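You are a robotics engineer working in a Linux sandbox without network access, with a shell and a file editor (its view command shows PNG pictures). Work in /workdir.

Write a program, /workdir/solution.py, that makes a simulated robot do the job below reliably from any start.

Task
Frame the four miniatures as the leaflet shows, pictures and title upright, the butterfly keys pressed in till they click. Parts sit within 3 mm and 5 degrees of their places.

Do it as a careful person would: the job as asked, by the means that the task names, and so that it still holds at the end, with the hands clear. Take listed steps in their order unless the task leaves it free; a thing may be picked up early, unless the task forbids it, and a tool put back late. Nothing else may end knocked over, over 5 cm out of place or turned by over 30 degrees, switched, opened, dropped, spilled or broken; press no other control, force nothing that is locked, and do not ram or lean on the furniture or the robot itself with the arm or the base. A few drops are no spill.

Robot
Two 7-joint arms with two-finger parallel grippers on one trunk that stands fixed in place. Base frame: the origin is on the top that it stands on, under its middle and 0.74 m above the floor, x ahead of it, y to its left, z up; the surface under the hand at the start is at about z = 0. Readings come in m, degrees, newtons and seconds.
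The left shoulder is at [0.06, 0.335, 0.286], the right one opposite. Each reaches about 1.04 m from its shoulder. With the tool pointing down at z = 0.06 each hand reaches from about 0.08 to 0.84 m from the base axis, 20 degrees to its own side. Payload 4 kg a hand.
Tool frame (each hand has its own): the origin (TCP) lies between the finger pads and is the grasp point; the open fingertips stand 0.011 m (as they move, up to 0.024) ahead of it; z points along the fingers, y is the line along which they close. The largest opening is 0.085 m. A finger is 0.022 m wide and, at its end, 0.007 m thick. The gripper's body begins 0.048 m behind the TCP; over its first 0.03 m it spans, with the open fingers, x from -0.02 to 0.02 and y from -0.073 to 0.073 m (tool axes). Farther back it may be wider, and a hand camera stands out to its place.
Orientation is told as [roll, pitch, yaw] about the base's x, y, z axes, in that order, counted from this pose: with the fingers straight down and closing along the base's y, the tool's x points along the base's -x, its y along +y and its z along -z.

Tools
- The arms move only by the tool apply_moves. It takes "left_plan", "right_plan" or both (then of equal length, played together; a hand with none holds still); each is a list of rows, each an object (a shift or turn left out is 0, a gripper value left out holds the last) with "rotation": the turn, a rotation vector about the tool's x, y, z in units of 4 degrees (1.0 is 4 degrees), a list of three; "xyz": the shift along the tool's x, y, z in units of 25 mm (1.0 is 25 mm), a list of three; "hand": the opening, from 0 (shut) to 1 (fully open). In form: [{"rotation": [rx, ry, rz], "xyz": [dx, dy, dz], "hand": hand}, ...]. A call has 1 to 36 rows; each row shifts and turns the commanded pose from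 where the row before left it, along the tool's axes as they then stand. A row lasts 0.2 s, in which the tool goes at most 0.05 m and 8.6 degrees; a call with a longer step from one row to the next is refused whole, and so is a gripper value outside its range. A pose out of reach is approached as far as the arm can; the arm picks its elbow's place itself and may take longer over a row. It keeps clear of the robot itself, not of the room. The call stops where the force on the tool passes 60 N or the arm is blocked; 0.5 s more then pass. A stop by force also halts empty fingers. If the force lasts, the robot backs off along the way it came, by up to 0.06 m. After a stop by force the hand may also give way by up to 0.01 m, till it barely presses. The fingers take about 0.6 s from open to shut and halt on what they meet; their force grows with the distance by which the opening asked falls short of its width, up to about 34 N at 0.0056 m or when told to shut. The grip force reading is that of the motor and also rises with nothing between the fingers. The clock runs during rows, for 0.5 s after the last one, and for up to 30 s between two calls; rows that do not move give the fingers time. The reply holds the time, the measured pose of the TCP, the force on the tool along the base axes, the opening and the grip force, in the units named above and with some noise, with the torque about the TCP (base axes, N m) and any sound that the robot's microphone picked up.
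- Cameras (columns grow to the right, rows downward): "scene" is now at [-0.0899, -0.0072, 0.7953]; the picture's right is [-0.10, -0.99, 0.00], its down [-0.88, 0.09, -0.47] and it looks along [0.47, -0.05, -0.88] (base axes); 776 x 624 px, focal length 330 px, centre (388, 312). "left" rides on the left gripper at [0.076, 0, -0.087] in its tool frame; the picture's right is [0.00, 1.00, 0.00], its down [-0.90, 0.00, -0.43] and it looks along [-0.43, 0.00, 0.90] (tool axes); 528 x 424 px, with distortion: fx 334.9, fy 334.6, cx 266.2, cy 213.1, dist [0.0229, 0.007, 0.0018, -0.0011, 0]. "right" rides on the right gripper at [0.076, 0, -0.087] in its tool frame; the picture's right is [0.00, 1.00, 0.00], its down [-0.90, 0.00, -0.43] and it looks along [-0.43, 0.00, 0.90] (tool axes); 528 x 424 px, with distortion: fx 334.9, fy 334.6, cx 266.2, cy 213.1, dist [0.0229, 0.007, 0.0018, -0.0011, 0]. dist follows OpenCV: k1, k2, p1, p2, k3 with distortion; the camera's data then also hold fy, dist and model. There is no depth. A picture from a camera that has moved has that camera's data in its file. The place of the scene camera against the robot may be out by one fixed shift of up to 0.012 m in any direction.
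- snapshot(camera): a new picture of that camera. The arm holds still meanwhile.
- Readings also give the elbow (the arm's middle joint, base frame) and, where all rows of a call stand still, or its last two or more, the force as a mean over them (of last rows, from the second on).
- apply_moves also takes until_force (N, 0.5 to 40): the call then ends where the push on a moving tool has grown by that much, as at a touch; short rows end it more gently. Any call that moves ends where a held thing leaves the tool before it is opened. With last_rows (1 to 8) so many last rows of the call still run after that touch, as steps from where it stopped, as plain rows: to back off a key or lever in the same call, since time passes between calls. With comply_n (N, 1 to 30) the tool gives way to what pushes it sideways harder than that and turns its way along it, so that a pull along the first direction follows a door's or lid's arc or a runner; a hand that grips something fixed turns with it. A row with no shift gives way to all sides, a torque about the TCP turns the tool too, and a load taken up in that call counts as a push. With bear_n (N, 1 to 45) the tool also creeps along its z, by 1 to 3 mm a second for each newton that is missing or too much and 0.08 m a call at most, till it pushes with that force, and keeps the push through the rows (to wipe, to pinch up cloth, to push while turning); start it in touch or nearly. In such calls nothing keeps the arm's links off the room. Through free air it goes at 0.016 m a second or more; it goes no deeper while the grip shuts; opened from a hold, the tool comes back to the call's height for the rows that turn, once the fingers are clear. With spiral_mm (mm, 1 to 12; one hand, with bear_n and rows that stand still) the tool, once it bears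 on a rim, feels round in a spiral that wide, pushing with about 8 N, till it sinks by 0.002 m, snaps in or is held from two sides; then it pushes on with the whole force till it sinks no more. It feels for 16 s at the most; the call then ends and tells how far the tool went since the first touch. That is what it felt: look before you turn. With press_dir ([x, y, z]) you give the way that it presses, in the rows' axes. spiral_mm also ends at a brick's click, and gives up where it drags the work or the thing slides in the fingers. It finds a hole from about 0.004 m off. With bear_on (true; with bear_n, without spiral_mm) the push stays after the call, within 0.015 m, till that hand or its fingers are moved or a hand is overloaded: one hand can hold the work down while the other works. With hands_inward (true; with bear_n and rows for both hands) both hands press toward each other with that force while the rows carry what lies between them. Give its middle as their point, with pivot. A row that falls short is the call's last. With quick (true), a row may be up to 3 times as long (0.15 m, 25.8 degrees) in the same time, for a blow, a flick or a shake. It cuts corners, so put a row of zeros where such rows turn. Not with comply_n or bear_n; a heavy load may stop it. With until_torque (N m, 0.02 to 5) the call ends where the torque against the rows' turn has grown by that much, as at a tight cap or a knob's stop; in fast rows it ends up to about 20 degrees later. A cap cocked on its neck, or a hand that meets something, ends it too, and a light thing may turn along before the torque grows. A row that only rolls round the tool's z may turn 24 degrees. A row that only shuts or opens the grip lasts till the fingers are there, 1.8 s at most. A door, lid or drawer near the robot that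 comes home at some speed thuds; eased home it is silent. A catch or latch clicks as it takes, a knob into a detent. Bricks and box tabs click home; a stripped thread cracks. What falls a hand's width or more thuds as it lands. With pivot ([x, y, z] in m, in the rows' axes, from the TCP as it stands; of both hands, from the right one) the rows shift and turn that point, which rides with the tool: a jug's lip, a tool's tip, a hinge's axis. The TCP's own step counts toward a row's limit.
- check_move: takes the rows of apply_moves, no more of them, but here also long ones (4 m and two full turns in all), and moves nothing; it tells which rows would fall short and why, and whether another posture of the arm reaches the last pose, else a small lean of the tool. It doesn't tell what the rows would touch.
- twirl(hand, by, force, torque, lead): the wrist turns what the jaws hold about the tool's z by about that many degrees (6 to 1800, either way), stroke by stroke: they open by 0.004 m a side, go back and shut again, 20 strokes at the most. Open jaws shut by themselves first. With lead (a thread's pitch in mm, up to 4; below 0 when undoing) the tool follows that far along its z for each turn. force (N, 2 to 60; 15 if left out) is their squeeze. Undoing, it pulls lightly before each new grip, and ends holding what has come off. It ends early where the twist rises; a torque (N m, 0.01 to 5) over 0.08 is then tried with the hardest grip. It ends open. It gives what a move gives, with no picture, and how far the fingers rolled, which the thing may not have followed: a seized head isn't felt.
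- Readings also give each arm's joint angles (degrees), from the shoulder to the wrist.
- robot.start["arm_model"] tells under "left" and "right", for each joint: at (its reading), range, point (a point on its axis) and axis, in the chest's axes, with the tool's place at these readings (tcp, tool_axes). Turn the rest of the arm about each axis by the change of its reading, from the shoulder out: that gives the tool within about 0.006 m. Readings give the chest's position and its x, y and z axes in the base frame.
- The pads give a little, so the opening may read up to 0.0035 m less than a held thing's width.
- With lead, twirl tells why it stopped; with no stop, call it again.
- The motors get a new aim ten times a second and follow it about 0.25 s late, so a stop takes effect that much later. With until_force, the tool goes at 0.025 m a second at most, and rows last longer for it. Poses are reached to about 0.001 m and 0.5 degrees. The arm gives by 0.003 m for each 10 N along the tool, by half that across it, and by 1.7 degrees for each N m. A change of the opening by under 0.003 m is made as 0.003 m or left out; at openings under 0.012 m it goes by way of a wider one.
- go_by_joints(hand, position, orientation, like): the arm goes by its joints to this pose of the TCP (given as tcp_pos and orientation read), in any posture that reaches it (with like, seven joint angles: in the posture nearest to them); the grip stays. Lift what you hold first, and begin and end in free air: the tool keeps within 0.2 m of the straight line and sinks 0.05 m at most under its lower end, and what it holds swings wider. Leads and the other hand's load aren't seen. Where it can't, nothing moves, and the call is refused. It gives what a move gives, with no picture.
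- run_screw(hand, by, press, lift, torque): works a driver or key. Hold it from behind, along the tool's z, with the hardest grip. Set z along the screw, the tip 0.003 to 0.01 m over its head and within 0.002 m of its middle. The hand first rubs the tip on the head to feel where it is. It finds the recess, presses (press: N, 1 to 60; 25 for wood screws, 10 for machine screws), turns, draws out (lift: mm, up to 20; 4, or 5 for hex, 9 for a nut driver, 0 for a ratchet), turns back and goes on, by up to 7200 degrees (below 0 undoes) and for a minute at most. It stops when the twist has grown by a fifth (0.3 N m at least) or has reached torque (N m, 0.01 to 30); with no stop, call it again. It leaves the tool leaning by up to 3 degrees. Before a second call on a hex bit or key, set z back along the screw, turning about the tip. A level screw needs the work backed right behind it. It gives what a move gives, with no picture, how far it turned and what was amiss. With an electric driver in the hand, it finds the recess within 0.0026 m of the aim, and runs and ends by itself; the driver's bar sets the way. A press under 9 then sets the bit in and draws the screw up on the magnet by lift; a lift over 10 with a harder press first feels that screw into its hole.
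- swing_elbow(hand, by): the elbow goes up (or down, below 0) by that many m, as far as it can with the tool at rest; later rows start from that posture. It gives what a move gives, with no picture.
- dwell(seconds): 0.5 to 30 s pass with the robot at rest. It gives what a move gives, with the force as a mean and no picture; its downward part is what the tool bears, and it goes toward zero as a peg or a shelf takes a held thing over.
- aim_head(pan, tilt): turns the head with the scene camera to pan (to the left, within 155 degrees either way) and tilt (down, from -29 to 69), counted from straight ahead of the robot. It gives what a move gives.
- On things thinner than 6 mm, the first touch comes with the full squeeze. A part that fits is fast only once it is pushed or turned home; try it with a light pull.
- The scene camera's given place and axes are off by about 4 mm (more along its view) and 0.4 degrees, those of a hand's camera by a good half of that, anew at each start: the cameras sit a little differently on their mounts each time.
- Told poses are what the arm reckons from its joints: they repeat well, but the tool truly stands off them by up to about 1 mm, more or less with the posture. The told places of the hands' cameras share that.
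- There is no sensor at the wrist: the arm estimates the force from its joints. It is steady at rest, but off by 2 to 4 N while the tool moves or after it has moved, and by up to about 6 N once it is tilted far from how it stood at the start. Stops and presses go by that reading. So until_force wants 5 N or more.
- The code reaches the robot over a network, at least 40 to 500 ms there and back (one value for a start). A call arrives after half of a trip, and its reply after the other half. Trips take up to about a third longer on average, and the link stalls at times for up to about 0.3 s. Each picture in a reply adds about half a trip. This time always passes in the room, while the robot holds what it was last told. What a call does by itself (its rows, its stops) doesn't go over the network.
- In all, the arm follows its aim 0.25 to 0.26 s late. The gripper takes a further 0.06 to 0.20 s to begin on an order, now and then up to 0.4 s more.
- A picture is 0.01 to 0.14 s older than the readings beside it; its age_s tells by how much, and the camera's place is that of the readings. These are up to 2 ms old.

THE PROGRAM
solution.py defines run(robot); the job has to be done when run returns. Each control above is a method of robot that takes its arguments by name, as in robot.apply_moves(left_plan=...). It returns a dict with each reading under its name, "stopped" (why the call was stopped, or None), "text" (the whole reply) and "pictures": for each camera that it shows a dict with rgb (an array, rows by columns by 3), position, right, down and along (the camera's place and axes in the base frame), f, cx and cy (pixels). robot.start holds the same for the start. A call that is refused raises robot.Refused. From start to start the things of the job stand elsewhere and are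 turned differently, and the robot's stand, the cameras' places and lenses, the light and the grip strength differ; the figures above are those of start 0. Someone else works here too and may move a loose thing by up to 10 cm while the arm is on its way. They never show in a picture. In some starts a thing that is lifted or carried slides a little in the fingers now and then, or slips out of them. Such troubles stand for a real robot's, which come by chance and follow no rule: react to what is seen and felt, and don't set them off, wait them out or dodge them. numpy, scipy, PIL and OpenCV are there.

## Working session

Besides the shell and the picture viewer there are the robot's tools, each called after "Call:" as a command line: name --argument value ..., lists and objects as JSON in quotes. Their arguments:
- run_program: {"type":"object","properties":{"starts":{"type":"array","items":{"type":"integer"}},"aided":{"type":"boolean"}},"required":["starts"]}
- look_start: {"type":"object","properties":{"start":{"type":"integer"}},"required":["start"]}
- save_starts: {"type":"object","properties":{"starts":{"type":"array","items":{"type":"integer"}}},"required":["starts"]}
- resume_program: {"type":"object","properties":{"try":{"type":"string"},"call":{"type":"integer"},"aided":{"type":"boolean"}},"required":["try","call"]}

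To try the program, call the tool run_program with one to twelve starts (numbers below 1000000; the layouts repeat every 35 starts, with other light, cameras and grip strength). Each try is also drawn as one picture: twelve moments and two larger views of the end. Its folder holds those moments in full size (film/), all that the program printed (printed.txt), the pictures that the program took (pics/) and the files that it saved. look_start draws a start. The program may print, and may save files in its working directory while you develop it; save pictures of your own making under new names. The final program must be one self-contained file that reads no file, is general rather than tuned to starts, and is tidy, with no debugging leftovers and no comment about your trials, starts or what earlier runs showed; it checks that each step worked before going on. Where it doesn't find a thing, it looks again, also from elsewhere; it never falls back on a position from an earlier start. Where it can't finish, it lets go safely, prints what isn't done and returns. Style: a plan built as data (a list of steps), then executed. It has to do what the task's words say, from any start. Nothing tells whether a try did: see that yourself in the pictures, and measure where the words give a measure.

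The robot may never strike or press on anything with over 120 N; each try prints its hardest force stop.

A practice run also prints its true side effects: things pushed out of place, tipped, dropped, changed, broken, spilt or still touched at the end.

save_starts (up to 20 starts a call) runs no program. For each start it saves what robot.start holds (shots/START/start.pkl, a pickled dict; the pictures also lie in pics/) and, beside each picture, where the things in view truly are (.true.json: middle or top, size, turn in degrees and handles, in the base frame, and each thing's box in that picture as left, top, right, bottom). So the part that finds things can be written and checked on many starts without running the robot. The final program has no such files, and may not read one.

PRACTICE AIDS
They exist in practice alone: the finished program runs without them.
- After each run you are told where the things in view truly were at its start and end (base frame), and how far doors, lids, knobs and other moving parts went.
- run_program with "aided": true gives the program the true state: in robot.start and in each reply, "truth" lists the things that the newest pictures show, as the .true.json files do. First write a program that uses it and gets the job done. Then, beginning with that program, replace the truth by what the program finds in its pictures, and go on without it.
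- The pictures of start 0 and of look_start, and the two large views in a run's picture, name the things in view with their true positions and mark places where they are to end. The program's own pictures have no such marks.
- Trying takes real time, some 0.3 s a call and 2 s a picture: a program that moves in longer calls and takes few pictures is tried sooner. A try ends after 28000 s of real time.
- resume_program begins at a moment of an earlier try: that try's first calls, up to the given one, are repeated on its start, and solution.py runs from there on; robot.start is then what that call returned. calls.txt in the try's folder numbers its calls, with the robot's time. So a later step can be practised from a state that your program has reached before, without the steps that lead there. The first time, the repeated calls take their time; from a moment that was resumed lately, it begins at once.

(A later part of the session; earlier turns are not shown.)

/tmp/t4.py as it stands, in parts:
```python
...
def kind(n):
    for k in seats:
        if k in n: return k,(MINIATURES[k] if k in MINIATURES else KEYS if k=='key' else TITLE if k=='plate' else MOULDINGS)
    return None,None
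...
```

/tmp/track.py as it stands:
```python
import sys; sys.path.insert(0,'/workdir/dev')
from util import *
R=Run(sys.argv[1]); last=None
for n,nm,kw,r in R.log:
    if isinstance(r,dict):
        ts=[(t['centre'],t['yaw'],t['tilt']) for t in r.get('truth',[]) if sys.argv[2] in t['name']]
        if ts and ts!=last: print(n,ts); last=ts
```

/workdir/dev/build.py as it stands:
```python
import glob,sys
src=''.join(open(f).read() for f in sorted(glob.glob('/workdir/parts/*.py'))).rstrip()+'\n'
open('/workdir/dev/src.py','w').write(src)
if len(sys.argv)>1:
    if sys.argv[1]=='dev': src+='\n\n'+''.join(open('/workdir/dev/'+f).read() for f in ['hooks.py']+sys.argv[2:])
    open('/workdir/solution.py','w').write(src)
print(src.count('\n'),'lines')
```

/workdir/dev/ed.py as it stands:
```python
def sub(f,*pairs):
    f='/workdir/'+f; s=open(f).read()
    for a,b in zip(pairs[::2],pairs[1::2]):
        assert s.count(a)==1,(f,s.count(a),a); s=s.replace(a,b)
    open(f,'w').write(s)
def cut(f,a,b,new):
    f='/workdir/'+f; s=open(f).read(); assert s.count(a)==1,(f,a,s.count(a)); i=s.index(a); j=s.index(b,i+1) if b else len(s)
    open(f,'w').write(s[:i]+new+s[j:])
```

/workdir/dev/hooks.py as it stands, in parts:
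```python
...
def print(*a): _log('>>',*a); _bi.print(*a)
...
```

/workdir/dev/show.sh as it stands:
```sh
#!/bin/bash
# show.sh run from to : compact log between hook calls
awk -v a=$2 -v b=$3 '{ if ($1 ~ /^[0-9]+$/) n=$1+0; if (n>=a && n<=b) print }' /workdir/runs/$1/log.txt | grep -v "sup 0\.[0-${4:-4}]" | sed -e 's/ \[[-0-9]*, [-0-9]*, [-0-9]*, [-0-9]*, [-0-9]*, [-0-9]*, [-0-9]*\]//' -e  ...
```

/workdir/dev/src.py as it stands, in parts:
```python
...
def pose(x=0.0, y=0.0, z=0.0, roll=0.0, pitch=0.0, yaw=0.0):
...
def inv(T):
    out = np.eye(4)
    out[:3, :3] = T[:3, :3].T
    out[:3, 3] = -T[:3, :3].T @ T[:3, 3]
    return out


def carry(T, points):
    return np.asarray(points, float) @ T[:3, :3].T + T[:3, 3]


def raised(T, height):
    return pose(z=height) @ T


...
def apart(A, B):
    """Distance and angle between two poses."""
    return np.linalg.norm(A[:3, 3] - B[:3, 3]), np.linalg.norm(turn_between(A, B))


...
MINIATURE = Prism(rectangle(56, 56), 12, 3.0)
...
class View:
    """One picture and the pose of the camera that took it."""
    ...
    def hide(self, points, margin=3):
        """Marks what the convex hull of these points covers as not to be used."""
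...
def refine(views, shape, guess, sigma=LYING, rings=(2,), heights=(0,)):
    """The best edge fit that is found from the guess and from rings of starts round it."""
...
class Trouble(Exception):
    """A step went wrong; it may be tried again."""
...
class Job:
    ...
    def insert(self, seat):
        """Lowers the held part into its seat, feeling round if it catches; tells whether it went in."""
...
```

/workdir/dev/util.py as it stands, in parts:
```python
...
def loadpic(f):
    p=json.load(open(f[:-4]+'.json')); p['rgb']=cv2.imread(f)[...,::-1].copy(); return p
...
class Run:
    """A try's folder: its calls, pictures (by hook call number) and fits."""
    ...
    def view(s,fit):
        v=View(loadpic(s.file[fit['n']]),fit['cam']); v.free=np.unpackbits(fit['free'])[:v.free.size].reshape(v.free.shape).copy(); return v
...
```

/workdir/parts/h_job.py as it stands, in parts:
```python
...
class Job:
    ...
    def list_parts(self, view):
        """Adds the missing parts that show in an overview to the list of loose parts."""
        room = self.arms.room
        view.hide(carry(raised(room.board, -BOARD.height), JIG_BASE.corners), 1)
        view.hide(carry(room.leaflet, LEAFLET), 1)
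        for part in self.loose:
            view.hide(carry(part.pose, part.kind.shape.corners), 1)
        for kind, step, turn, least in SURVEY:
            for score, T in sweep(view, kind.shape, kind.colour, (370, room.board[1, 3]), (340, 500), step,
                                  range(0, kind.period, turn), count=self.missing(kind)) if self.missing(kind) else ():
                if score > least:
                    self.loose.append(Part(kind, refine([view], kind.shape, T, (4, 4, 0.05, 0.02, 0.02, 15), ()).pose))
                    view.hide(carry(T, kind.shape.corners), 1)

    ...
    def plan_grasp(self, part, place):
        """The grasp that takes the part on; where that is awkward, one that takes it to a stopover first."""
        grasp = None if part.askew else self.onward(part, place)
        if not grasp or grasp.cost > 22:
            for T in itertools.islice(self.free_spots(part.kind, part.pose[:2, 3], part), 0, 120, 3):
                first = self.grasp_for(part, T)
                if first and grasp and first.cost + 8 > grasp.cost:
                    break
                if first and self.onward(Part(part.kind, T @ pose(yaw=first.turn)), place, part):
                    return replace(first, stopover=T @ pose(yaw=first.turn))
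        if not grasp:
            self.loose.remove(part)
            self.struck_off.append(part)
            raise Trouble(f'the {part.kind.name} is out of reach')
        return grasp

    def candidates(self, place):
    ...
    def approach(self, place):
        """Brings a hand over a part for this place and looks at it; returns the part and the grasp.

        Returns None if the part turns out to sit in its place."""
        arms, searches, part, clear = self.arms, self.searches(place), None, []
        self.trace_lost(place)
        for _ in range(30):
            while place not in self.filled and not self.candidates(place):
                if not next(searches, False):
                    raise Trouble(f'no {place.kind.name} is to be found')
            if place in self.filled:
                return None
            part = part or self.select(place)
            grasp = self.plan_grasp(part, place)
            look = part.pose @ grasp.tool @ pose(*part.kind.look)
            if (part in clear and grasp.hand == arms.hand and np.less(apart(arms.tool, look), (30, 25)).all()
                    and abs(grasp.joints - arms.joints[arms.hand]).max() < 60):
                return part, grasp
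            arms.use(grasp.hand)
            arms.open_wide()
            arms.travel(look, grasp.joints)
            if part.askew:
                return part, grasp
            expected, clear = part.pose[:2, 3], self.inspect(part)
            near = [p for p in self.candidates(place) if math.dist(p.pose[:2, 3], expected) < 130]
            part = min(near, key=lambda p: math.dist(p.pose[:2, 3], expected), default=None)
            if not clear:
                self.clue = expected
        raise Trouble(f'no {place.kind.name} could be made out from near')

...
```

Call:
run_program --starts '[73,80,82,83,84,85,86,87,88,89,108,107]' --aided true

```text
start 73: the program ran to its end; ended at 601 s after 269 calls; force stops 0; side effects: none; picture: runs/020_start73/film.png
truly, at the start (base frame, m): green miniature painting middle [0.51, 0.181, 0.006], turned 91.0 degrees; yellow miniature painting middle [0.239, -0.057, 0.006], turned -90.0 degrees; red miniature painting middle [0.468, -0.046, 0.006], turned 1.0 degrees; blue miniature painting middle [0.434, 0.356, 0.006], turned -151.0 degrees; pinned moulding middle [0.243, -0.275, 0.016], turned 3.0 degrees; moulding middle [0.208, 0.458, 0.011], turned 41.0 degrees; moulding middle [0.402, -0.182, 0.011], turned 6.0 degrees; moulding middle [0.516, 0.343, 0.011], turned -95.0 degrees; title plate middle [0.611, -0.21, 0.005], turned 1.0 degrees; butterfly key middle [0.1, 0.215, 0.007], turned 139.0 degrees; butterfly key middle [0.095, 0.132, 0.007], turned -159.0 degrees; butterfly key middle [0.354, 0.479, 0.007], turned 39.0 degrees; butterfly key middle [0.438, 0.537, 0.007], turned 157.0 degrees; shut pencil case middle [0.365, 0.685, 0.017], turned -82.0 degrees; frame back middle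 [0.345, 0.13, 0.015], turned -90.0 degrees; brush tin middle [0.688, 0.717, 0.101], turned -90.0 degrees
truly, at the end (base frame, m): green miniature painting middle [0.379, 0.164, 0.023], turned -87.0 degrees; yellow miniature painting middle [0.381, 0.093, 0.021], turned -90.0 degrees; red miniature painting middle [0.308, 0.165, 0.021], turned -90.0 degrees; blue miniature painting middle [0.309, 0.093, 0.021], turned -90.0 degrees; pinned moulding middle [0.248, 0.129, 0.031], turned -90.0 degrees; moulding middle [0.44, 0.129, 0.026], turned 90.0 degrees; moulding middle [0.344, 0.033, 0.026], turned 0.0 degrees; moulding middle [0.344, 0.225, 0.026], turned 180.0 degrees; title plate middle [0.249, 0.129, 0.042], turned -90.0 degrees; butterfly key middle [0.248, 0.033, 0.034], turned 91.0 degrees; shut pencil case middle [0.365, 0.685, 0.017], turned -82.0 degrees; sketchbook middle [0.355, -0.765, 0.009], turned -85.0 degrees
fit the green miniature: the green miniature slipped out of the fingers
The miniatures are framed.
calls 269 sim 601.1 real 1290

start 80: the program ran to its end; ended at 654 s after 342 calls; force stops 0; side effects: none; picture: runs/020_start80/film.png
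truly, at the start (base frame, m): green miniature painting middle [0.514, -0.031, 0.006], turned 33.0 degrees; yellow miniature painting middle [0.256, -0.254, 0.006], turned 12.0 degrees; red miniature painting middle [0.553, -0.411, 0.006], turned 77.0 degrees; blue miniature painting middle [0.464, 0.12, 0.006], turned -172.0 degrees; pinned moulding middle [0.242, -0.456, 0.016], turned -172.0 degrees; moulding middle [0.223, 0.17, 0.011], turned -9.0 degrees; moulding middle [0.335, -0.39, 0.011], turned 0.0 degrees; moulding middle [0.34, 0.293, 0.011], turned -1.0 degrees; title plate middle [0.455, -0.274, 0.005], turned -85.0 degrees; butterfly key middle [0.427, 0.24, 0.007], turned -95.0 degrees; butterfly key middle [0.386, 0.091, 0.007], turned -127.0 degrees; butterfly key middle [0.284, 0.369, 0.007], turned 155.0 degrees; butterfly key middle [0.159, 0.25, 0.007], turned 143.0 degrees; leaflet middle [0.668, -0.07, 0.133], turned -91.0 degrees; frame back middle [0.345, -0.07, 0.015], turned -90.0 degrees; brush tin middle [0.688, 0.517, 0.101], turned -90.0 degrees
truly, at the end (base frame, m): green miniature painting middle [0.381, -0.034, 0.021], turned -90.0 degrees; yellow miniature painting middle [0.381, -0.107, 0.021], turned -90.0 degrees; red miniature painting middle [0.308, -0.035, 0.021], turned -90.0 degrees; blue miniature painting middle [0.309, -0.106, 0.021], turned -90.0 degrees; pinned moulding middle [0.249, -0.07, 0.031], turned -90.0 degrees; moulding middle [0.345, -0.166, 0.026], turned 0.0 degrees; moulding middle [0.441, -0.071, 0.026], turned 90.0 degrees; moulding middle [0.345, 0.026, 0.026], turned -180.0 degrees; title plate middle [0.249, -0.07, 0.042], turned -90.0 degrees; butterfly key middle [0.249, 0.025, 0.034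], turned 0.0 degrees; butterfly key middle [0.441, -0.166, 0.034], turned -180.0 degrees; butterfly key middle [0.249, -0.166, 0.034], turned 91.0 degrees; butterfly key middle [0.441, 0.025, 0.034], turned 89.0 degrees; sketchbook middle [0.355, -0.625, 0.009], turned -95.0 degrees; shut pencil case middle [0.365, 0.485, 0.017], turned -82.0 degrees
fit the yellow miniature: the yellow miniature is no longer where it was
fit the red miniature: the red miniature slipped out of the fingers
fit the bottom right key: the butterfly key slipped out of the fingers
fit the title plate: the title plate slipped out of the fingers
The miniatures are framed.
calls 342 sim 654.3 real 1262

start 82: the program ran to its end; ended at 540 s after 278 calls; force stops 0; side effects: none; picture: runs/020_start82/film.png
truly, at the start (base frame, m): green miniature painting middle [0.072, 0.233, 0.006], turned 66.0 degrees; yellow miniature painting middle [0.202, -0.107, 0.006], turned 163.0 degrees; red miniature painting middle [0.575, -0.145, 0.006], turned -178.0 degrees; blue miniature painting middle [0.31, 0.294, 0.006], turned -6.0 degrees; pinned moulding middle [0.236, -0.274, 0.016], turned 4.0 degrees; moulding middle [0.333, 0.384, 0.011], turned 176.0 degrees; moulding middle [0.349, -0.213, 0.011], turned 2.0 degrees; moulding middle [0.439, 0.476, 0.011], turned 1.0 degrees; title plate middle [0.41, -0.118, 0.005], turned 119.0 degrees; butterfly key middle [0.536, 0.362, 0.007], turned 35.0 degrees; butterfly key middle [0.241, 0.471, 0.007], turned -21.0 degrees; butterfly key middle [0.372, 0.54, 0.007], turned 139.0 degrees; butterfly key middle [0.232, 0.283, 0.007], turned -54.0 degrees; frame back middle [0.345, 0.13, 0.015], turned -90.0 degrees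; leaflet middle [0.669, 0.13, 0.133], turned -90.0 degrees; shut pencil case middle [0.365, 0.685, 0.017], turned -82.0 degrees
truly, at the end (base frame, m): green miniature painting middle [0.381, 0.166, 0.021], turned -90.0 degrees; yellow miniature painting middle [0.382, 0.094, 0.021], turned -90.0 degrees; red miniature painting middle [0.309, 0.167, 0.021], turned -90.0 degrees; blue miniature painting middle [0.31, 0.094, 0.021], turned -90.0 degrees; pinned moulding middle [0.249, 0.13, 0.031], turned -90.0 degrees; moulding middle [0.345, 0.226, 0.026], turned 180.0 degrees; moulding middle [0.441, 0.13, 0.026], turned 90.0 degrees; moulding middle [0.345, 0.034, 0.026], turned 0.0 degrees; title plate middle [0.249, 0.13, 0.042], turned -90.0 degrees; butterfly key middle [0.441, 0.034, 0.034], turned 0.0 degrees; butterfly key middle [0.249, 0.034, 0.034], turned -90.0 degrees; butterfly key middle [0.442, 0.226, 0.034], turned 90.0 degrees; butterfly key middle [0.249, 0.226, 0.034], turned 0.0 degrees; shut pencil case middle [0.365, 0.685, 0.017], turned -82.0 degrees; sketchbook middle [0.355, -0.765, 0.009], turned -85.0 degrees
The miniatures are framed.
calls 278 sim 540.3 real 1027

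start 83: the program ran to its end; ended at 572 s after 283 calls; force stops 0; side effects: none; picture: runs/020_start83/film.png
truly, at the start (base frame, m): green miniature painting middle [0.32, -0.075, 0.006], turned -87.0 degrees; yellow miniature painting middle [0.234, -0.437, 0.006], turned 78.0 degrees; red miniature painting middle [0.499, -0.46, 0.006], turned 138.0 degrees; blue miniature painting middle [0.499, -0.089, 0.006], turned -8.0 degrees; pinned moulding middle [0.179, -0.663, 0.016], turned -166.0 degrees; moulding middle [0.401, 0.055, 0.011], turned 11.0 degrees; moulding middle [0.193, -0.52, 0.011], turned 174.0 degrees; moulding middle [0.441, 0.16, 0.011], turned -5.0 degrees; title plate middle [0.464, -0.583, 0.005], turned -114.0 degrees; butterfly key middle [0.155, -0.154, 0.007], turned -146.0 degrees; butterfly key middle [0.155, -0.062, 0.007], turned -145.0 degrees; butterfly key middle [0.561, -0.018, 0.007], turned 8.0 degrees; butterfly key middle [0.137, -0.009, 0.007], turned 105.0 degrees; frame back middle [0.345, -0.27, 0.015], turned -90.0 degrees; sketchbook middle [0.355, -0.825, 0.009], turned -95.0 degrees; shut pencil case middle [0.365, 0.285, 0.017], turned -82.0 degrees
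truly, at the end (base frame, m): green miniature painting middle [0.381, -0.234, 0.021], turned -90.0 degrees; yellow miniature painting middle [0.381, -0.306, 0.021], turned -89.0 degrees; red miniature painting middle [0.308, -0.234, 0.021], turned -90.0 degrees; blue miniature painting middle [0.31, -0.307, 0.021], turned -90.0 degrees; pinned moulding middle [0.249, -0.271, 0.031], turned -90.0 degrees; moulding middle [0.345, -0.366, 0.026], turned 0.0 degrees; moulding middle [0.345, -0.174, 0.026], turned -180.0 degrees; moulding middle [0.441, -0.27, 0.026], turned 90.0 degrees; title plate middle [0.248, -0.271, 0.042], turned -90.0 degrees; butterfly key middle [0.249, -0.367, 0.034], turned 90.0 degrees; butterfly key middle [0.249, -0.175, 0.034], turned -180.0 degrees; butterfly key middle [0.441, -0.366, 0.034], turned 0.0 degrees; butterfly key middle [0.441, -0.174, 0.034], turned 89.0 degrees; sketchbook middle [0.355, -0.825, 0.009], turned -95.0 degrees
fit the top right key: the butterfly key is no longer where it was
The miniatures are framed.
calls 283 sim 572.1 real 1164

start 84: the program ran to its end; ended at 549 s after 274 calls; force stops 0; side effects: none; picture: runs/020_start84/film.png
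truly, at the start (base frame, m): green miniature painting middle [0.141, 0.095, 0.006], turned -99.0 degrees; yellow miniature painting middle [0.48, -0.276, 0.006], turned -133.0 degrees; red miniature painting middle [0.288, -0.312, 0.006], turned 162.0 degrees; blue miniature painting middle [0.503, 0.104, 0.006], turned -140.0 degrees; pinned moulding middle [0.327, -0.494, 0.016], turned 7.0 degrees; moulding middle [0.411, 0.186, 0.011], turned 4.0 degrees; moulding middle [0.298, -0.387, 0.011], turned -5.0 degrees; moulding middle [0.246, 0.349, 0.011], turned 160.0 degrees; title plate middle [0.594, -0.38, 0.005], turned 146.0 degrees; butterfly key middle [0.521, -0.175, 0.007], turned 155.0 degrees; butterfly key middle [0.195, -0.032, 0.007], turned -78.0 degrees; butterfly key middle [0.258, -0.224, 0.007], turned 156.0 degrees; butterfly key middle [0.217, 0.186, 0.007], turned -94.0 degrees; leaflet middle [0.669, -0.07, 0.133], turned -90.0 degrees; frame back middle [0.345, -0.07, 0.015], turned -90.0 degrees; shut pencil case middle [0.365, 0.485, 0.017], turned -82.0 degrees
truly, at the end (base frame, m): green miniature painting middle [0.38, -0.033, 0.021], turned -90.0 degrees; yellow miniature painting middle [0.38, -0.105, 0.021], turned -90.0 degrees; red miniature painting middle [0.309, -0.033, 0.021], turned -90.0 degrees; blue miniature painting middle [0.309, -0.105, 0.021], turned -90.0 degrees; pinned moulding middle [0.249, -0.069, 0.031], turned -90.0 degrees; moulding middle [0.345, -0.165, 0.026], turned 0.0 degrees; moulding middle [0.441, -0.069, 0.026], turned 90.0 degrees; moulding middle [0.345, 0.027, 0.026], turned -180.0 degrees; title plate middle [0.248, -0.069, 0.042], turned -90.0 degrees; butterfly key middle [0.441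, -0.165, 0.034], turned -179.0 degrees; butterfly key middle [0.249, -0.165, 0.034], turned 89.0 degrees; butterfly key middle [0.249, 0.027, 0.034], turned -179.0 degrees; sketchbook middle [0.355, -0.625, 0.009], turned -95.0 degrees; shut pencil case middle [0.365, 0.485, 0.017], turned -82.0 degrees
fit the green miniature: the green miniature is no longer where it was
The miniatures are framed.
calls 274 sim 548.8 real 1072

start 85: the program ran to its end; ended at 641 s after 269 calls; force stops 0; side effects: none; picture: runs/020_start85/film.png
truly, at the start (base frame, m): green miniature painting middle [0.174, 0.042, 0.006], turned 54.0 degrees; yellow miniature painting middle [0.449, -0.073, 0.006], turned 31.0 degrees; red miniature painting middle [0.345, -0.084, 0.006], turned 87.0 degrees; blue miniature painting middle [0.506, 0.306, 0.006], turned 52.0 degrees; pinned moulding middle [0.352, -0.293, 0.016], turned 0.0 degrees; moulding middle [0.381, 0.421, 0.011], turned -3.0 degrees; moulding middle [0.306, -0.189, 0.011], turned -10.0 degrees; moulding middle [0.288, 0.556, 0.011], turned -22.0 degrees; title plate middle [0.566, -0.187, 0.005], turned -59.0 degrees; butterfly key middle [0.185, 0.329, 0.007], turned -84.0 degrees; butterfly key middle [0.165, 0.151, 0.007], turned 124.0 degrees; butterfly key middle [0.492, 0.017, 0.007], turned -81.0 degrees; butterfly key middle [0.344, 0.352, 0.007], turned -80.0 degrees; shut pencil case middle [0.365, 0.685, 0.017], turned -82.0 degrees; frame back middle [0.345, 0.13, 0.015], turned -90.0 degrees; brush tin middle [0.688, 0.717, 0.101], turned -90.0 degrees
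truly, at the end (base frame, m): green miniature painting middle [0.381, 0.167, 0.021], turned -90.0 degrees; yellow miniature painting middle [0.382, 0.095, 0.021], turned -90.0 degrees; red miniature painting middle [0.309, 0.167, 0.021], turned -90.0 degrees; blue miniature painting middle [0.309, 0.094, 0.021], turned -90.0 degrees; pinned moulding middle [0.25, 0.13, 0.031], turned -90.0 degrees; moulding middle [0.345, 0.034, 0.026], turned 0.0 degrees; moulding middle [0.441, 0.13, 0.026], turned 90.0 degrees; moulding middle [0.346, 0.226, 0.026], turned 180.0 degrees; title plate middle [0.25, 0.13, 0.042], turned -90.0 degrees; butterfly key middle [0.249, 0.034, 0.034], turned 90.0 degrees; butterfly key middle [0.25, 0.227, 0.034], turned 0.0 degrees; butterfly key middle [0.441, 0.034, 0.034], turned 180.0 degrees; shut pencil case middle [0.365, 0.685, 0.017], turned -82.0 degrees; sketchbook middle [0.355, -0.765, 0.009], turned -85.0 degrees
The miniatures are framed.
calls 269 sim 641.1 real 1190

start 86: the program ran to its end; ended at 620 s after 290 calls; force stops 0; side effects: none; picture: runs/020_start86/film.png
truly, at the start (base frame, m): green miniature painting middle [0.241, 0.394, 0.006], turned -7.0 degrees; yellow miniature painting middle [0.52, 0.3, 0.006], turned -161.0 degrees; red miniature painting middle [0.506, 0.082, 0.006], turned 2.0 degrees; blue miniature painting middle [0.449, 0.517, 0.006], turned 158.0 degrees; pinned moulding middle [0.4, -0.184, 0.016], turned 1.0 degrees; moulding middle [0.078, 0.494, 0.011], turned -172.0 degrees; moulding middle [0.198, -0.059, 0.011], turned 139.0 degrees; moulding middle [0.444, 0.645, 0.011], turned -14.0 degrees; title plate middle [0.534, -0.084, 0.005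], turned -77.0 degrees; butterfly key middle [0.513, 0.379, 0.007], turned 75.0 degrees; butterfly key middle [0.122, 0.179, 0.007], turned 161.0 degrees; butterfly key middle [0.147, 0.119, 0.007], turned -138.0 degrees; butterfly key middle [0.351, 0.458, 0.007], turned 44.0 degrees; frame back middle [0.345, 0.23, 0.015], turned -90.0 degrees; leaflet middle [0.669, 0.23, 0.133], turned -90.0 degrees; shut pencil case middle [0.365, 0.785, 0.017], turned -82.0 degrees
truly, at the end (base frame, m): green miniature painting middle [0.381, 0.267, 0.021], turned -90.0 degrees; yellow miniature painting middle [0.38, 0.195, 0.021], turned -90.0 degrees; red miniature painting middle [0.308, 0.267, 0.021], turned -90.0 degrees; blue miniature painting middle [0.308, 0.195, 0.021], turned -90.0 degrees; pinned moulding middle [0.248, 0.231, 0.031], turned -90.0 degrees; moulding middle [0.345, 0.326, 0.026], turned 180.0 degrees; moulding middle [0.441, 0.23, 0.026], turned 90.0 degrees; moulding middle [0.344, 0.134, 0.026], turned 0.0 degrees; title plate middle [0.248, 0.231, 0.042], turned -90.0 degrees; butterfly key middle [0.441, 0.326, 0.034], turned 90.0 degrees; butterfly key middle [0.248, 0.135, 0.034], turned -90.0 degrees; sketchbook middle [0.355, -0.665, 0.009], turned -85.0 degrees; shut pencil case middle [0.365, 0.785, 0.017], turned -82.0 degrees
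fit the left moulding: the moulding slipped out of the fingers
The miniatures are framed.
calls 290 sim 620.1 real 1164

start 87: the program ran to its end; ended at 595 s after 295 calls; force stops 0; side effects: none; picture: runs/020_start87/film.png
truly, at the start (base frame, m): green miniature painting middle [0.126, 0.0, 0.006], turned 133.0 degrees; yellow miniature painting middle [0.296, -0.285, 0.006], turned -58.0 degrees; red miniature painting middle [0.514, -0.004, 0.006], turned -106.0 degrees; blue miniature painting middle [0.292, 0.38, 0.006], turned 18.0 degrees; pinned moulding middle [0.635, -0.445, 0.016], turned 51.0 degrees; moulding middle [0.391, 0.207, 0.011], turned 25.0 degrees; moulding middle [0.346, -0.423, 0.011], turned 22.0 degrees; moulding middle [0.335, 0.305, 0.011], turned 0.0 degrees; title plate middle [0.397, -0.289, 0.005], turned -115.0 degrees; butterfly key middle [0.322, 0.099, 0.007], turned 26.0 degrees; butterfly key middle [0.244, 0.095, 0.007], turned 133.0 degrees; butterfly key middle [0.117, 0.179, 0.007], turned -162.0 degrees; butterfly key middle [0.403, 0.11, 0.007], turned 178.0 degrees; frame back middle [0.345, -0.07, 0.015], turned -90.0 degrees; leaflet middle [0.671, -0.064, 0.133], turned -90.0 degrees; shut pencil case middle [0.365, 0.485, 0.017], turned -82.0 degrees
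truly, at the end (base frame, m): green miniature painting middle [0.381, -0.034, 0.021], turned -90.0 degrees; yellow miniature painting middle [0.382, -0.107, 0.021], turned -90.0 degrees; red miniature painting middle [0.309, -0.034, 0.021], turned -90.0 degrees; blue miniature painting middle [0.31, -0.107, 0.021], turned -90.0 degrees; pinned moulding middle [0.249, -0.071, 0.031], turned -90.0 degrees; moulding middle [0.441, -0.071, 0.026], turned 90.0 degrees; moulding middle [0.346, 0.026, 0.026], turned 180.0 degrees; moulding middle [0.345, -0.167, 0.026], turned 0.0 degrees; title plate middle [0.249, -0.071, 0.042], turned -90.0 degrees; butterfly key middle [0.441, -0.166, 0.034], turned 0.0 degrees; butterfly key middle [0.442, 0.025, 0.034], turned 90.0 degrees; butterfly key middle [0.25, 0.026, 0.034], turned -180.0 degrees; butterfly key middle [0.249, -0.167, 0.034], turned 89.0 degrees; sketchbook middle [0.355, -0.625, 0.009], turned -95.0 degrees; shut pencil case middle [0.365, 0.485, 0.017], turned -82.0 degrees
fit the blue miniature: the blue miniature is no longer where it was
fit the blue miniature: the blue miniature slipped out of the fingers
fit the title plate: the title plate slipped out of the fingers
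The miniatures are framed.
calls 295 sim 594.6 real 1118

start 88: the program ran to its end; ended at 502 s after 232 calls; force stops 0; side effects: none; picture: runs/020_start88/film.png
truly, at the start (base frame, m): green miniature painting middle [0.574, 0.217, 0.006], turned -107.0 degrees; yellow miniature painting middle [0.513, -0.016, 0.006], turned 21.0 degrees; red miniature painting middle [0.526, -0.384, 0.006], turned -135.0 degrees; blue miniature painting middle [0.479, 0.168, 0.006], turned -87.0 degrees; pinned moulding middle [0.207, -0.444, 0.016], turned -7.0 degrees; moulding middle [0.332, 0.231, 0.011], turned 0.0 degrees; moulding middle [0.437, -0.257, 0.011], turned -157.0 degrees; moulding middle [0.295, 0.387, 0.011], turned -177.0 degrees; title plate middle [0.18, -0.154, 0.005], turned 96.0 degrees; butterfly key middle [0.317, 0.095, 0.007], turned -151.0 degrees; butterfly key middle [0.346, 0.16, 0.007], turned 36.0 degrees; butterfly key middle [0.438, 0.078, 0.007], turned -3.0 degrees; frame back middle [0.345, -0.07, 0.015], turned -90.0 degrees; leaflet middle [0.669, -0.07, 0.133], turned -90.0 degrees; shut pencil case middle [0.365, 0.485, 0.017], turned -82.0 degrees; brush tin middle [0.688, 0.517, 0.101], turned -90.0 degrees
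truly, at the end (base frame, m): green miniature painting middle [0.382, -0.034, 0.021], turned -90.0 degrees; yellow miniature painting middle [0.382, -0.106, 0.021], turned -90.0 degrees; red miniature painting middle [0.309, -0.034, 0.021], turned -90.0 degrees; blue miniature painting middle [0.31, -0.107, 0.021], turned -90.0 degrees; pinned moulding middle [0.249, -0.071, 0.031], turned -90.0 degrees; moulding middle [0.345, -0.167, 0.026], turned 0.0 degrees; moulding middle [0.345, 0.026, 0.026], turned -180.0 degrees; moulding middle [0.441, -0.071, 0.026], turned 90.0 degrees; title plate middle [0.18, -0.154, 0.005], turned 96.0 degrees; butterfly key middle [0.249, 0.026, 0.034], turned -179.0 degrees; sketchbook middle [0.355, -0.625, 0.009], turned -95.0 degrees; shut pencil case middle [0.365, 0.485, 0.017], turned -82.0 degrees
fit the bottom right key: the butterfly key is out of reach
fit the bottom right key: the butterfly key is out of reach
fit the bottom right key: the butterfly key is out of reach
fit the bottom right key: the butterfly key is out of reach
fit the bottom right key: the butterfly key is out of reach
fit the bottom right key: the butterfly key is out of reach
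fit the bottom right key: the butterfly key is out of reach
fit the bottom right key: the butterfly key is out of reach
Not done: fit the bottom right key; press the bottom right key; fit the title plate; look over the frame
calls 232 sim 488.1 real 978

start 89: the program ran to its end; ended at 601 s after 290 calls; force stops 0; side effects: none; picture: runs/020_start89/film.png
truly, at the start (base frame, m): green miniature painting middle [0.378, 0.146, 0.006], turned 157.0 degrees; yellow miniature painting middle [0.198, -0.271, 0.006], turned -1.0 degrees; red miniature painting middle [0.498, -0.281, 0.006], turned -48.0 degrees; blue miniature painting middle [0.483, 0.2, 0.006], turned 102.0 degrees; pinned moulding middle [0.347, -0.345, 0.016], turned 111.0 degrees; moulding middle [0.269, 0.247, 0.011], turned 2.0 degrees; moulding middle [0.602, -0.461, 0.011], turned 103.0 degrees; moulding middle [0.338, 0.325, 0.011], turned -9.0 degrees; title plate middle [0.505, -0.044, 0.005], turned 124.0 degrees; butterfly key middle [0.211, 0.19, 0.007], turned -153.0 degrees; butterfly key middle [0.483, 0.128, 0.007], turned 28.0 degrees; butterfly key middle [0.112, 0.222, 0.007], turned -48.0 degrees; butterfly key middle [0.279, 0.13, 0.007], turned -3.0 degrees; frame back middle [0.345, -0.07, 0.015], turned -90.0 degrees; leaflet middle [0.669, -0.07, 0.133], turned -90.0 degrees; shut pencil case middle [0.365, 0.485, 0.017], turned -82.0 degrees
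truly, at the end (base frame, m): green miniature painting middle [0.38, -0.034, 0.021], turned -90.0 degrees; yellow miniature painting middle [0.38, -0.106, 0.021], turned -90.0 degrees; red miniature painting middle [0.308, -0.034, 0.021], turned -90.0 degrees; blue miniature painting middle [0.308, -0.106, 0.021], turned -90.0 degrees; pinned moulding middle [0.248, -0.069, 0.031], turned -90.0 degrees; moulding middle [0.344, 0.027, 0.026], turned 180.0 degrees; moulding middle [0.44, -0.07, 0.026], turned 90.0 degrees; moulding middle [0.344, -0.166, 0.026], turned 0.0 degrees; title plate middle [0.248, -0.068, 0.042], turned -91.0 degrees; butterfly key middle [0.248, 0.027, 0.034], turned 180.0 degrees; butterfly key middle [0.44, 0.026, 0.034], turned 90.0 degrees; butterfly key middle [0.248, -0.165, 0.034], turned 89.0 degrees; butterfly key middle [0.44, -0.166, 0.034], turned 0.0 degrees; sketchbook middle [0.355, -0.625, 0.009], turned -95.0 degrees; shut pencil case middle [0.365, 0.485, 0.017], turned -82.0 degrees
fit the green miniature: the green miniature is no longer where it was
fit the blue miniature: the blue miniature slipped out of the fingers
fit the blue miniature: the blue miniature slipped out of the fingers
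The miniatures are framed.
calls 290 sim 600.9 real 1244

start 108: the program ran to its end; ended at 676 s after 328 calls; force stops 0; side effects: none; picture: runs/020_start108/film.png
truly, at the start (base frame, m): green miniature painting middle [0.51, 0.181, 0.006], turned 91.0 degrees; yellow miniature painting middle [0.239, -0.057, 0.006], turned -90.0 degrees; red miniature painting middle [0.468, -0.046, 0.006], turned 1.0 degrees; blue miniature painting middle [0.434, 0.356, 0.006], turned -151.0 degrees; pinned moulding middle [0.243, -0.275, 0.016], turned 3.0 degrees; moulding middle [0.208, 0.458, 0.011], turned 41.0 degrees; moulding middle [0.402, -0.182, 0.011], turned 6.0 degrees; moulding middle [0.516, 0.343, 0.011], turned -95.0 degrees; title plate middle [0.611, -0.21, 0.005], turned 1.0 degrees; butterfly key middle [0.1, 0.215, 0.007], turned 139.0 degrees; butterfly key middle [0.095, 0.132, 0.007], turned -159.0 degrees; butterfly key middle [0.354, 0.479, 0.007], turned 39.0 degrees; butterfly key middle [0.438, 0.537, 0.007], turned 157.0 degrees; shut pencil case middle [0.365, 0.685, 0.017], turned -82.0 degrees; frame back middle [0.345, 0.13, 0.015], turned -90.0 degrees; brush tin middle [0.688, 0.717, 0.101], turned -90.0 degrees
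truly, at the end (base frame, m): green miniature painting middle [0.38, 0.166, 0.021], turned -90.0 degrees; yellow miniature painting middle [0.381, 0.094, 0.021], turned -90.0 degrees; red miniature painting middle [0.309, 0.165, 0.021], turned -90.0 degrees; blue miniature painting middle [0.31, 0.094, 0.021], turned -90.0 degrees; pinned moulding middle [0.249, 0.129, 0.031], turned -90.0 degrees; moulding middle [0.441, 0.131, 0.026], turned 90.0 degrees; moulding middle [0.345, 0.034, 0.026], turned 1.0 degrees; moulding middle [0.344, 0.226, 0.026], turned -180.0 degrees; title plate middle [0.249, 0.13, 0.042], turned -90.0 degrees; butterfly key middle [0.44, 0.227, 0.034], turned 90.0 degrees; butterfly key middle [0.248, 0.225, 0.034], turned 179.0 degrees; butterfly key middle [0.441, 0.035, 0.034], turned 1.0 degrees; butterfly key middle [0.25, 0.033, 0.034], turned 90.0 degrees; shut pencil case middle [0.365, 0.685, 0.017], turned -82.0 degrees; sketchbook middle [0.355, -0.765, 0.009], turned -85.0 degrees
fit the yellow miniature: the yellow miniature slipped out of the fingers
fit the blue miniature: the blue miniature slipped out of the fingers
fit the pinned moulding: the moulding is not square in the fingers
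fit the left moulding: the moulding slipped out of the fingers
The miniatures are framed.
calls 328 sim 675.8 real 1355

start 107: the program ran to its end; ended at 573 s after 286 calls; force stops 0; side effects: none; picture: runs/020_start107/film.png
truly, at the start (base frame, m): green miniature painting middle [0.266, 0.119, 0.006], turned 2.0 degrees; yellow miniature painting middle [0.242, -0.285, 0.006], turned 41.0 degrees; red miniature painting middle [0.68, -0.372, 0.006], turned -46.0 degrees; blue miniature painting middle [0.379, 0.136, 0.006], turned -85.0 degrees; pinned moulding middle [0.334, -0.491, 0.016], turned -6.0 degrees; moulding middle [0.319, 0.241, 0.011], turned -2.0 degrees; moulding middle [0.308, -0.377, 0.011], turned 4.0 degrees; moulding middle [0.282, 0.329, 0.011], turned 11.0 degrees; title plate middle [0.422, -0.281, 0.005], turned 114.0 degrees; butterfly key middle [0.075, 0.154, 0.007], turned 63.0 degrees; butterfly key middle [0.197, 0.065, 0.007], turned -2.0 degrees; butterfly key middle [0.168, 0.124, 0.007], turned 22.0 degrees; butterfly key middle [0.523, 0.15, 0.007], turned -139.0 degrees; frame back middle [0.345, -0.07, 0.015], turned -90.0 degrees; leaflet middle [0.666, -0.064, 0.133], turned -90.0 degrees; shut pencil case middle [0.365, 0.485, 0.017], turned -82.0 degrees
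truly, at the end (base frame, m): green miniature painting middle [0.381, -0.034, 0.021], turned -90.0 degrees; yellow miniature painting middle [0.381, -0.107, 0.021], turned -90.0 degrees; red miniature painting middle [0.309, -0.035, 0.021], turned -90.0 degrees; blue miniature painting middle [0.309, -0.106, 0.021], turned -90.0 degrees; pinned moulding middle [0.249, -0.071, 0.031], turned -90.0 degrees; moulding middle [0.345, -0.166, 0.026], turned 0.0 degrees; moulding middle [0.441, -0.07, 0.026], turned 90.0 degrees; moulding middle [0.345, 0.026, 0.026], turned -180.0 degrees; title plate middle [0.249, -0.071, 0.042], turned -90.0 degrees; butterfly key middle [0.441, 0.026, 0.034], turned 90.0 degrees; butterfly key middle [0.249, 0.026, 0.034], turned 0.0 degrees; butterfly key middle [0.441, -0.166, 0.034], turned 0.0 degrees; butterfly key middle [0.249, -0.167, 0.034], turned -90.0 degrees; sketchbook middle [0.355, -0.625, 0.009], turned -95.0 degrees; shut pencil case middle [0.365, 0.485, 0.017], turned -82.0 degrees
fit the green miniature: the green miniature is no longer where it was
fit the red miniature: there is no free way for the arm
The miniatures are framed.
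calls 286 sim 572.6 real 1112
```

```bash
cd /workdir && bash dev/show.sh 020_start88 212 240 5 | cut -c1-170 | head -70; python3 /tmp/track.py 020_start88 key | head -3 | cut -c1-300; python3 /tmp/track.py 015_start18 key | head -4 | cut -c1-300; grep -n "fit.*KEY \[[0-9]\{1,2\}\.\|fit.*KEY \[1[0-2][0-9]\." runs/015_start18/log.txt | cut -c1-170
```

```text
212 snapshot left
 fit held butterfly key [229.91,43.94,57.28,-0.28,0.2,45.3] d [0,0.98,-0.02,0.02,0,-0.0] sup 0.74 seen 0.70
 fit measure RECESS [249.32,25.41,27.5,0,0,45.33] d [-0.18,-0.61,0,0,0,0.03] sup 0.71 seen 1.00
213 apply l t 464.4 [249.9,24.8,86.8] [0.1,0,135.3] F [-1.5,-0.5,0.9] w 22.0 23.0 
214 apply l {uf8.0} t 467.2 [249.7,24.8,61.2] [0.1,0,135.3] F [-1.2,-0.7,1.1] w 22.0 22.9 
215 apply l t 468.6 [249.7,24.8,61.4] [0.1,0,135.3] F [-1.2,-0.5,1.0] w 27.2 0.1 
216 apply l t 469.9 [249.4,24.9,96.4] [0.1,0.1,135.3] F [-0.8,-1.6,0.2] w 27.2 0.1 
217 apply l t 471.6 [249.5,25.5,137.1] [0.1,0,135.3] F [-1.2,-0.7,0.3] w 85.3 0.0 
218 snapshot left
 fit sits group [346.19,-69.25,14.92,0.03,0.01,-89.69] d [-0.47,0.48,-0.08,0.03,0.01,0.01] sup 0.91 seen 0.32
 fit sits KEY [250.05,26.35,27.65,-0.02,-0.04,46.37] d [0.35,-0.47,-0.24,-0.01,-0.01,1.07] sup 0.89 seen 1.00
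219 apply l t 473.9 [249.4,25.6,136.9] [0.1,-0.1,135.3] F [-1.2,-0.8,0.4] w 0.0 14.4 
220 go_by l t 475.4 [248.8,26.3,86.0] [0.1,-0.1,135.3] F [-1.4,-1.7,0.0] w 0.0 14.4 
221 apply l {uf22} t 478.5 [249.2,25.4,63.5] [0.1,0,135.3] F [-1.3,-0.1,1.0] w 0.0 13.0 touch {'heard': 'snap'}
222 apply l t 479.4 [248.4,26.6,85.6] [0.1,0,135.3] F [-1.9,-0.8,0.6] w 0.0 14.6 
>> fit the bottom right key: the butterfly key is out of reach
223 go_by l t 483.5 [454.6,412.4,235.8] [-8.0,-1.1,-163.4] F [-0.4,-0.2,1.5] w 0.0 14.4 
224 go_by l t 485.9 [363.3,594.0,363.5] [-4.3,-0.8,-136.0] F [-0.3,-0.7,0.7] w 0.0 14.4 
225 go_by l t 488.1 [192.9,696.7,370.0] [0.1,0,-109.9] F [0,-1.5,1.0] w 0.0 14.6 
226 snapshot scene
 fit list_parts KEY [38.49,-381.81,0,0,0,92.18] d [-0.09,-0.49,0,0,0,2.18] sup 0.76 seen 1.00
>> fit the bottom right key: the butterfly key is out of reach
227 snapshot scene
 fit list_parts KEY [38.44,-382.09,0,0,0,92.56] d [-0.37,-0.44,0,0,0,2.56] sup 0.78 seen 1.00
>> fit the bottom right key: the butterfly key is out of reach
228 snapshot scene
 fit list_parts KEY [38.51,-382.01,0,0,0,92.28] d [-0.29,-0.51,0,0,0,2.28] sup 0.76 seen 1.00
>> fit the bottom right key: the butterfly key is out of reach
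229 snapshot scene
 fit list_parts KEY [38.43,-381.93,0,0,0,92.31] d [-0.21,-0.43,0,0,0,2.31] sup 0.77 seen 1.00
>> fit the bottom right key: the butterfly key is out of reach
230 snapshot scene
 fit list_parts KEY [38.45,-381.88,0,0,0,92.46] d [-0.16,-0.45,0,0,0,2.46] sup 0.77 seen 1.00
>> fit the bottom right key: the butterfly key is out of reach
231 snapshot scene
 fit list_parts KEY [38.33,-381.59,0,0,0,93.88] d [0.13,-0.33,0,0,0,3.88] sup 0.78 seen 1.00
>> fit the bottom right key: the butterfly key is out of reach
232 snapshot scene
 fit list_parts KEY [38.56,-382.0,0,0,0,91.25] d [-0.28,-0.56,0,0,0,1.25] sup 0.75 seen 1.00
>> fit the bottom right key: the butterfly key is out of reach
>> Not done: fit the bottom right key; press the bottom right key; fit the title plate; look over the frame
0 [([0.317, 0.095, 0.007], -151.0, 0), ([0.346, 0.16, 0.007], 36.0, 0), ([0.438, 0.078, 0.007], -3.0, 0)]
6 [([0.317, 0.095, 0.007], -151.0, 0), ([0.083, 0.003, 0.007], 106.0, 0), ([0.346, 0.16, 0.007], 36.0, 0), ([0.438, 0.078, 0.007], -3.0, 0)]
8 [([0.317, 0.095, 0.007], -151.0, 0), ([0.346, 0.16, 0.007], 36.0, 0), ([0.438, 0.078, 0.007], -3.0, 0)]
0 [([0.317, 0.095, 0.007], -151.0, 0), ([0.346, 0.16, 0.007], 36.0, 0), ([0.438, 0.078, 0.007], -3.0, 0)]
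6 [([0.317, 0.095, 0.007], -151.0, 0), ([0.083, 0.003, 0.007], 106.0, 0), ([0.346, 0.16, 0.007], 36.0, 0), ([0.438, 0.078, 0.007], -3.0, 0)]
8 [([0.317, 0.095, 0.007], -151.0, 0), ([0.346, 0.16, 0.007], 36.0, 0), ([0.438, 0.078, 0.007], -3.0, 0)]
13 [([0.317, 0.095, 0.007], -151.0, 0), ([0.083, 0.003, 0.007], 106.0, 0), ([0.346, 0.16, 0.007], 36.0, 0), ([0.438, 0.078, 0.007], -3.0, 0)]
500:     fit spot KEY [82.14, 2.1, -0.0, -0.0, 0.0, 150.8] d [-0.4, 0.4, -0.0, -0.0, 0.0, 0.8] sup 0.84 seen 1.00
518:     fit spot KEY [82.95, 2.72, -0.0, 0.0, 0.0, 151.23] d [-0.03, 0.43, -0.0, 0.0, 0.0, 1.23] sup 0.83 seen 1.00
526:     fit check_before_grip KEY [83.07, 2.29, -0.0, 0.0, -0.0, 152.81] d [-0.31, 0.32, 0.0, 0.0, -0.0, 1.58] sup 0.73 seen 1.00Exception ignored on flushing sys.stdout:
BrokenPipeError: [Errno 32] Broken pipe
```

```bash
cd /workdir && grep "fit sits MINIATURE" runs/020_start73/log.txt | cut -c1-150; python3 /tmp/track.py 020_start73 green; cat > /tmp/sits2.py <<'EOF'
import sys; sys.path.insert(0,'/workdir/dev')
from util import *
rows=[]
for d in sorted(glob.glob('/workdir/runs/019_*')+glob.glob('/workdir/runs/020_*')):
    name=os.path.basename(d); R=Run(name)
    if name.endswith('t73') or name=='019_start80': continue
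    for f in R.fits:
        if f['who']=='sits' and isinstance(f['shape'],str) and f['seen']>0.7 and f['support']>0.66:
            e=inv(raised(f['guess'],-0.5))@f['pose']
            rows.append((f['shape'],math.hypot(*e[:2,3]),e[2,3],apart(e,pose())[1],f['support'],name,f['n']))
for k in sorted({r[0] for r in rows}):
    a=np.array([r[1:5] for r in rows if r[0]==k]); print(k,len(a),*(np.percentile(a[:,i],[50,95,99,100]) for i in range(3)))
for r in rows:
    if r[1]>1.6 or r[3]>1.5: print(r)
EOF
python3 /tmp/sits2.py
```

```text
     fit sits MINIATURE [381.77, 166.6, 16.01, -0.01, 0.04, -88.09] d [0.66, 1.55, 0.42, -0.01, 0.03, 2.09] sup 0.74 seen 1.00
     fit sits MINIATURE [381.86, 95.45, 16.06, 0.02, 0.02, -90.11] d [-0.1, 0.26, 0.22, -0.0, 0.01, 0.01] sup 0.96 seen 1.00
     fit sits MINIATURE [308.86, 167.46, 15.95, -0.15, 0.02, -89.77] d [-0.24, -0.07, 0.05, -0.14, -0.01, 0.31] sup 0.87 seen 1.00
     fit sits MINIATURE [309.92, 95.13, 16.41, -0.01, 0.03, -90.27] d [-0.1, 0.97, 0.52, -0.03, -0.0, -0.12] sup 0.93 seen 1.00
     fit sits MINIATURE [379.62, 164.87, 15.51, 0.04, 0.02, -88.54] d [0.41, -1.41, 0.31, 0.0, 0.01, 1.73] sup 0.73 seen 1.00
     fit sits MINIATURE [381.06, 93.58, 15.89, 0.03, 0.01, -90.1] d [-0.32, 0.37, 0.7, -0.0, -0.01, 0.17] sup 0.91 seen 1.00
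     fit sits MINIATURE [308.45, 165.27, 15.45, 0.03, 0.03, -89.84] d [0.35, -0.58, 0.28, -0.0, 0.01, 0.43] sup 0.73 seen 1.00
     fit sits MINIATURE [308.85, 93.35, 15.28, 0.02, 0.0, -90.2] d [0.26, 0.16, 0.14, -0.01, -0.01, 0.07] sup 0.81 seen 1.00
0 [([0.51, 0.181, 0.006], 91.0, 0)]
27 [([0.51, 0.181, 0.066], 91.0, 0)]
28 [([0.378, 0.165, 0.023], -87.0, 4)]
74 [([0.379, 0.165, 0.023], -87.0, 4)]
123 [([0.378, 0.165, 0.023], -87.0, 4)]
128 [([0.38, 0.164, 0.023], -87.0, 4)]
183 [([0.379, 0.164, 0.023], -87.0, 4)]
KEY 163 [0.58 1.09 1.35 1.96] [0.41 0.56 0.69 0.8 ] [0.31 1.02 1.31 1.58]
MINIATURE 160 [0.69 1.3  1.46 1.69] [1.06 1.65 1.87 2.09] [0.16 0.48 0.64 0.81]
MOULDING 164 [0.69 1.43 1.8  1.94] [0.26 0.83 1.   1.01] [0.13 0.33 0.43 0.5 ]
PLATE 40 [0.45 0.89 0.95 0.96] [0.12 0.42 0.53 0.56] [0.12 0.8  0.85 0.87]
('MOULDING', 1.9389921715072955, np.float64(0.9948520172570614), np.float64(0.25536956833551117), np.float64(0.8738757331746775), '019_start71', 152)
('MOULDING', 1.9053145457415155, np.float64(0.4825468751764159), np.float64(0.13482450327432613), np.float64(0.82188457781899), '019_start76', 261)
('KEY', 0.5032676456289791, np.float64(0.46090741531237356), np.float64(1.5767088724331342), np.float64(0.8816682142960953), '019_start77', 194)
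('MOULDING', 1.66935825261255, np.float64(0.49649755624816727), np.float64(0.06279680510888869), np.float64(0.7904185425809929), '020_start107', 277)
('MOULDING', 1.7311236247421844, np.float64(0.3442575958912819), np.float64(0.17742665721555698), np.float64(0.8665045858059597), '020_start108', 318)
('MOULDING', 1.7164209358664648, np.float64(0.8972001836486587), np.float64(0.061038699897855854), np.float64(0.867539099607643), '020_start83', 126)
('MINIATURE', 1.6926508625015388, np.float64(1.083751072397268), np.float64(0.02116101067729128), np.float64(0.8764326809051001), '020_start85', 259)
('MOULDING', 1.6445806225513937, np.float64(0.10953887243222304), np.float64(0.13649639448392187), np.float64(0.8620967740248933), '020_start85', 259)
('KEY', 1.961498418012802, np.float64(0.4476956376159684), np.float64(0.22464584085414732), np.float64(0.8796092049513163), '020_start85', 259)
```

```bash
cd /workdir && cat > /tmp/e.py <<'EOF'
import sys; sys.path.insert(0,'/workdir/dev')
from ed import *
f='parts/h_job.py'
sub(f,'''        if not grasp:
            self.loose.remove(part)
            self.struck_off.append(part)
            raise Trouble(f'the {part.kind.name} is out of reach')
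        return grasp
''','''        return grasp
''','''            grasp = self.plan_grasp(part, place)
            look =''','''            grasp = self.plan_grasp(part, place)
            if grasp is None:
                self.loose.remove(part)
                self.struck_off.append(part)
                part = None
                continue
            look =''',"f'no {place.kind.name} is to be found'","f'no {place.kind.name} is to be found within reach'",
'''        for part in self.loose:
            view.hide(carry(part.pose, part.kind.shape.corners), 1)
''','''        for part in self.loose + self.struck_off:
            view.hide(carry(part.pose, part.kind.shape.corners), 1)
''','''"""The grasp that takes the part on; where that is awkward, one that takes it to a stopover first."""''',
'''"""The grasp that takes the part on or, where that is awkward, to a stopover first; None if it is out of reach."""''')
EOF
python3 /tmp/e.py; python3 dev/build.py; cat > /tmp/sits3.py <<'EOF'
import sys; sys.path.insert(0,'/workdir/dev')
from util import *
rows=[]
for d in sorted(glob.glob('/workdir/runs/020_*')):
    name=os.path.basename(d); R=Run(name); cache={}
    for f in R.fits:
        if f['who']=='sits' and f['shape']=='MINIATURE' and f['seen']>0.7 and f['support']>0.6:
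            if f['n'] not in cache: cache={f['n']:[View(loadpic(R.file[n]),c) for n,c in zip(f['ns'][:-1],f['cams'])]+[R.view(f)]}
            vs=cache[f['n']]; seat=raised(f['guess'],-0.5); r=[]
            for sig in ((3,3,1,1,1,3),(3,3,2,3,3,3)):
                s=refine(vs,MINIATURE,f['guess'],sig); e=inv(seat)@s.pose; r+=[math.hypot(*e[:2,3]),e[2,3],apart(e,pose())[1],s.support]
            bad=name=='020_start73' and f['guess'][0,3]>360 and f['guess'][1,3]>140
            if bad: print('cocked',len(vs),np.array(r))
            else: rows.append(r)
print(len(rows)); print(np.percentile(rows,[0,50,95,99,100],axis=0))
EOF
timeout 500 python3 /tmp/sits3.py
```

```text
1665 lines
cocked 2 [2.77 2.87 3.27 0.84 2.99 2.91 5.59 0.88]
cocked 1 [1.99 3.64 3.04 0.87 2.2  5.56 3.95 0.98]
90
[[ 0.21  0.31  0.06  0.69  0.22 -1.09  0.11  0.89]
 [ 0.7   1.91  0.59  0.95  0.77  2.55  1.05  0.96]
 [ 1.38  3.45  1.45  0.98  1.72  5.5   2.32  0.99]
 [ 1.53  4.07  1.85  0.99  1.91  6.29  2.92  0.99]
 [ 1.56  4.19  1.87  0.99  1.93  6.29  5.29  0.99]]
```

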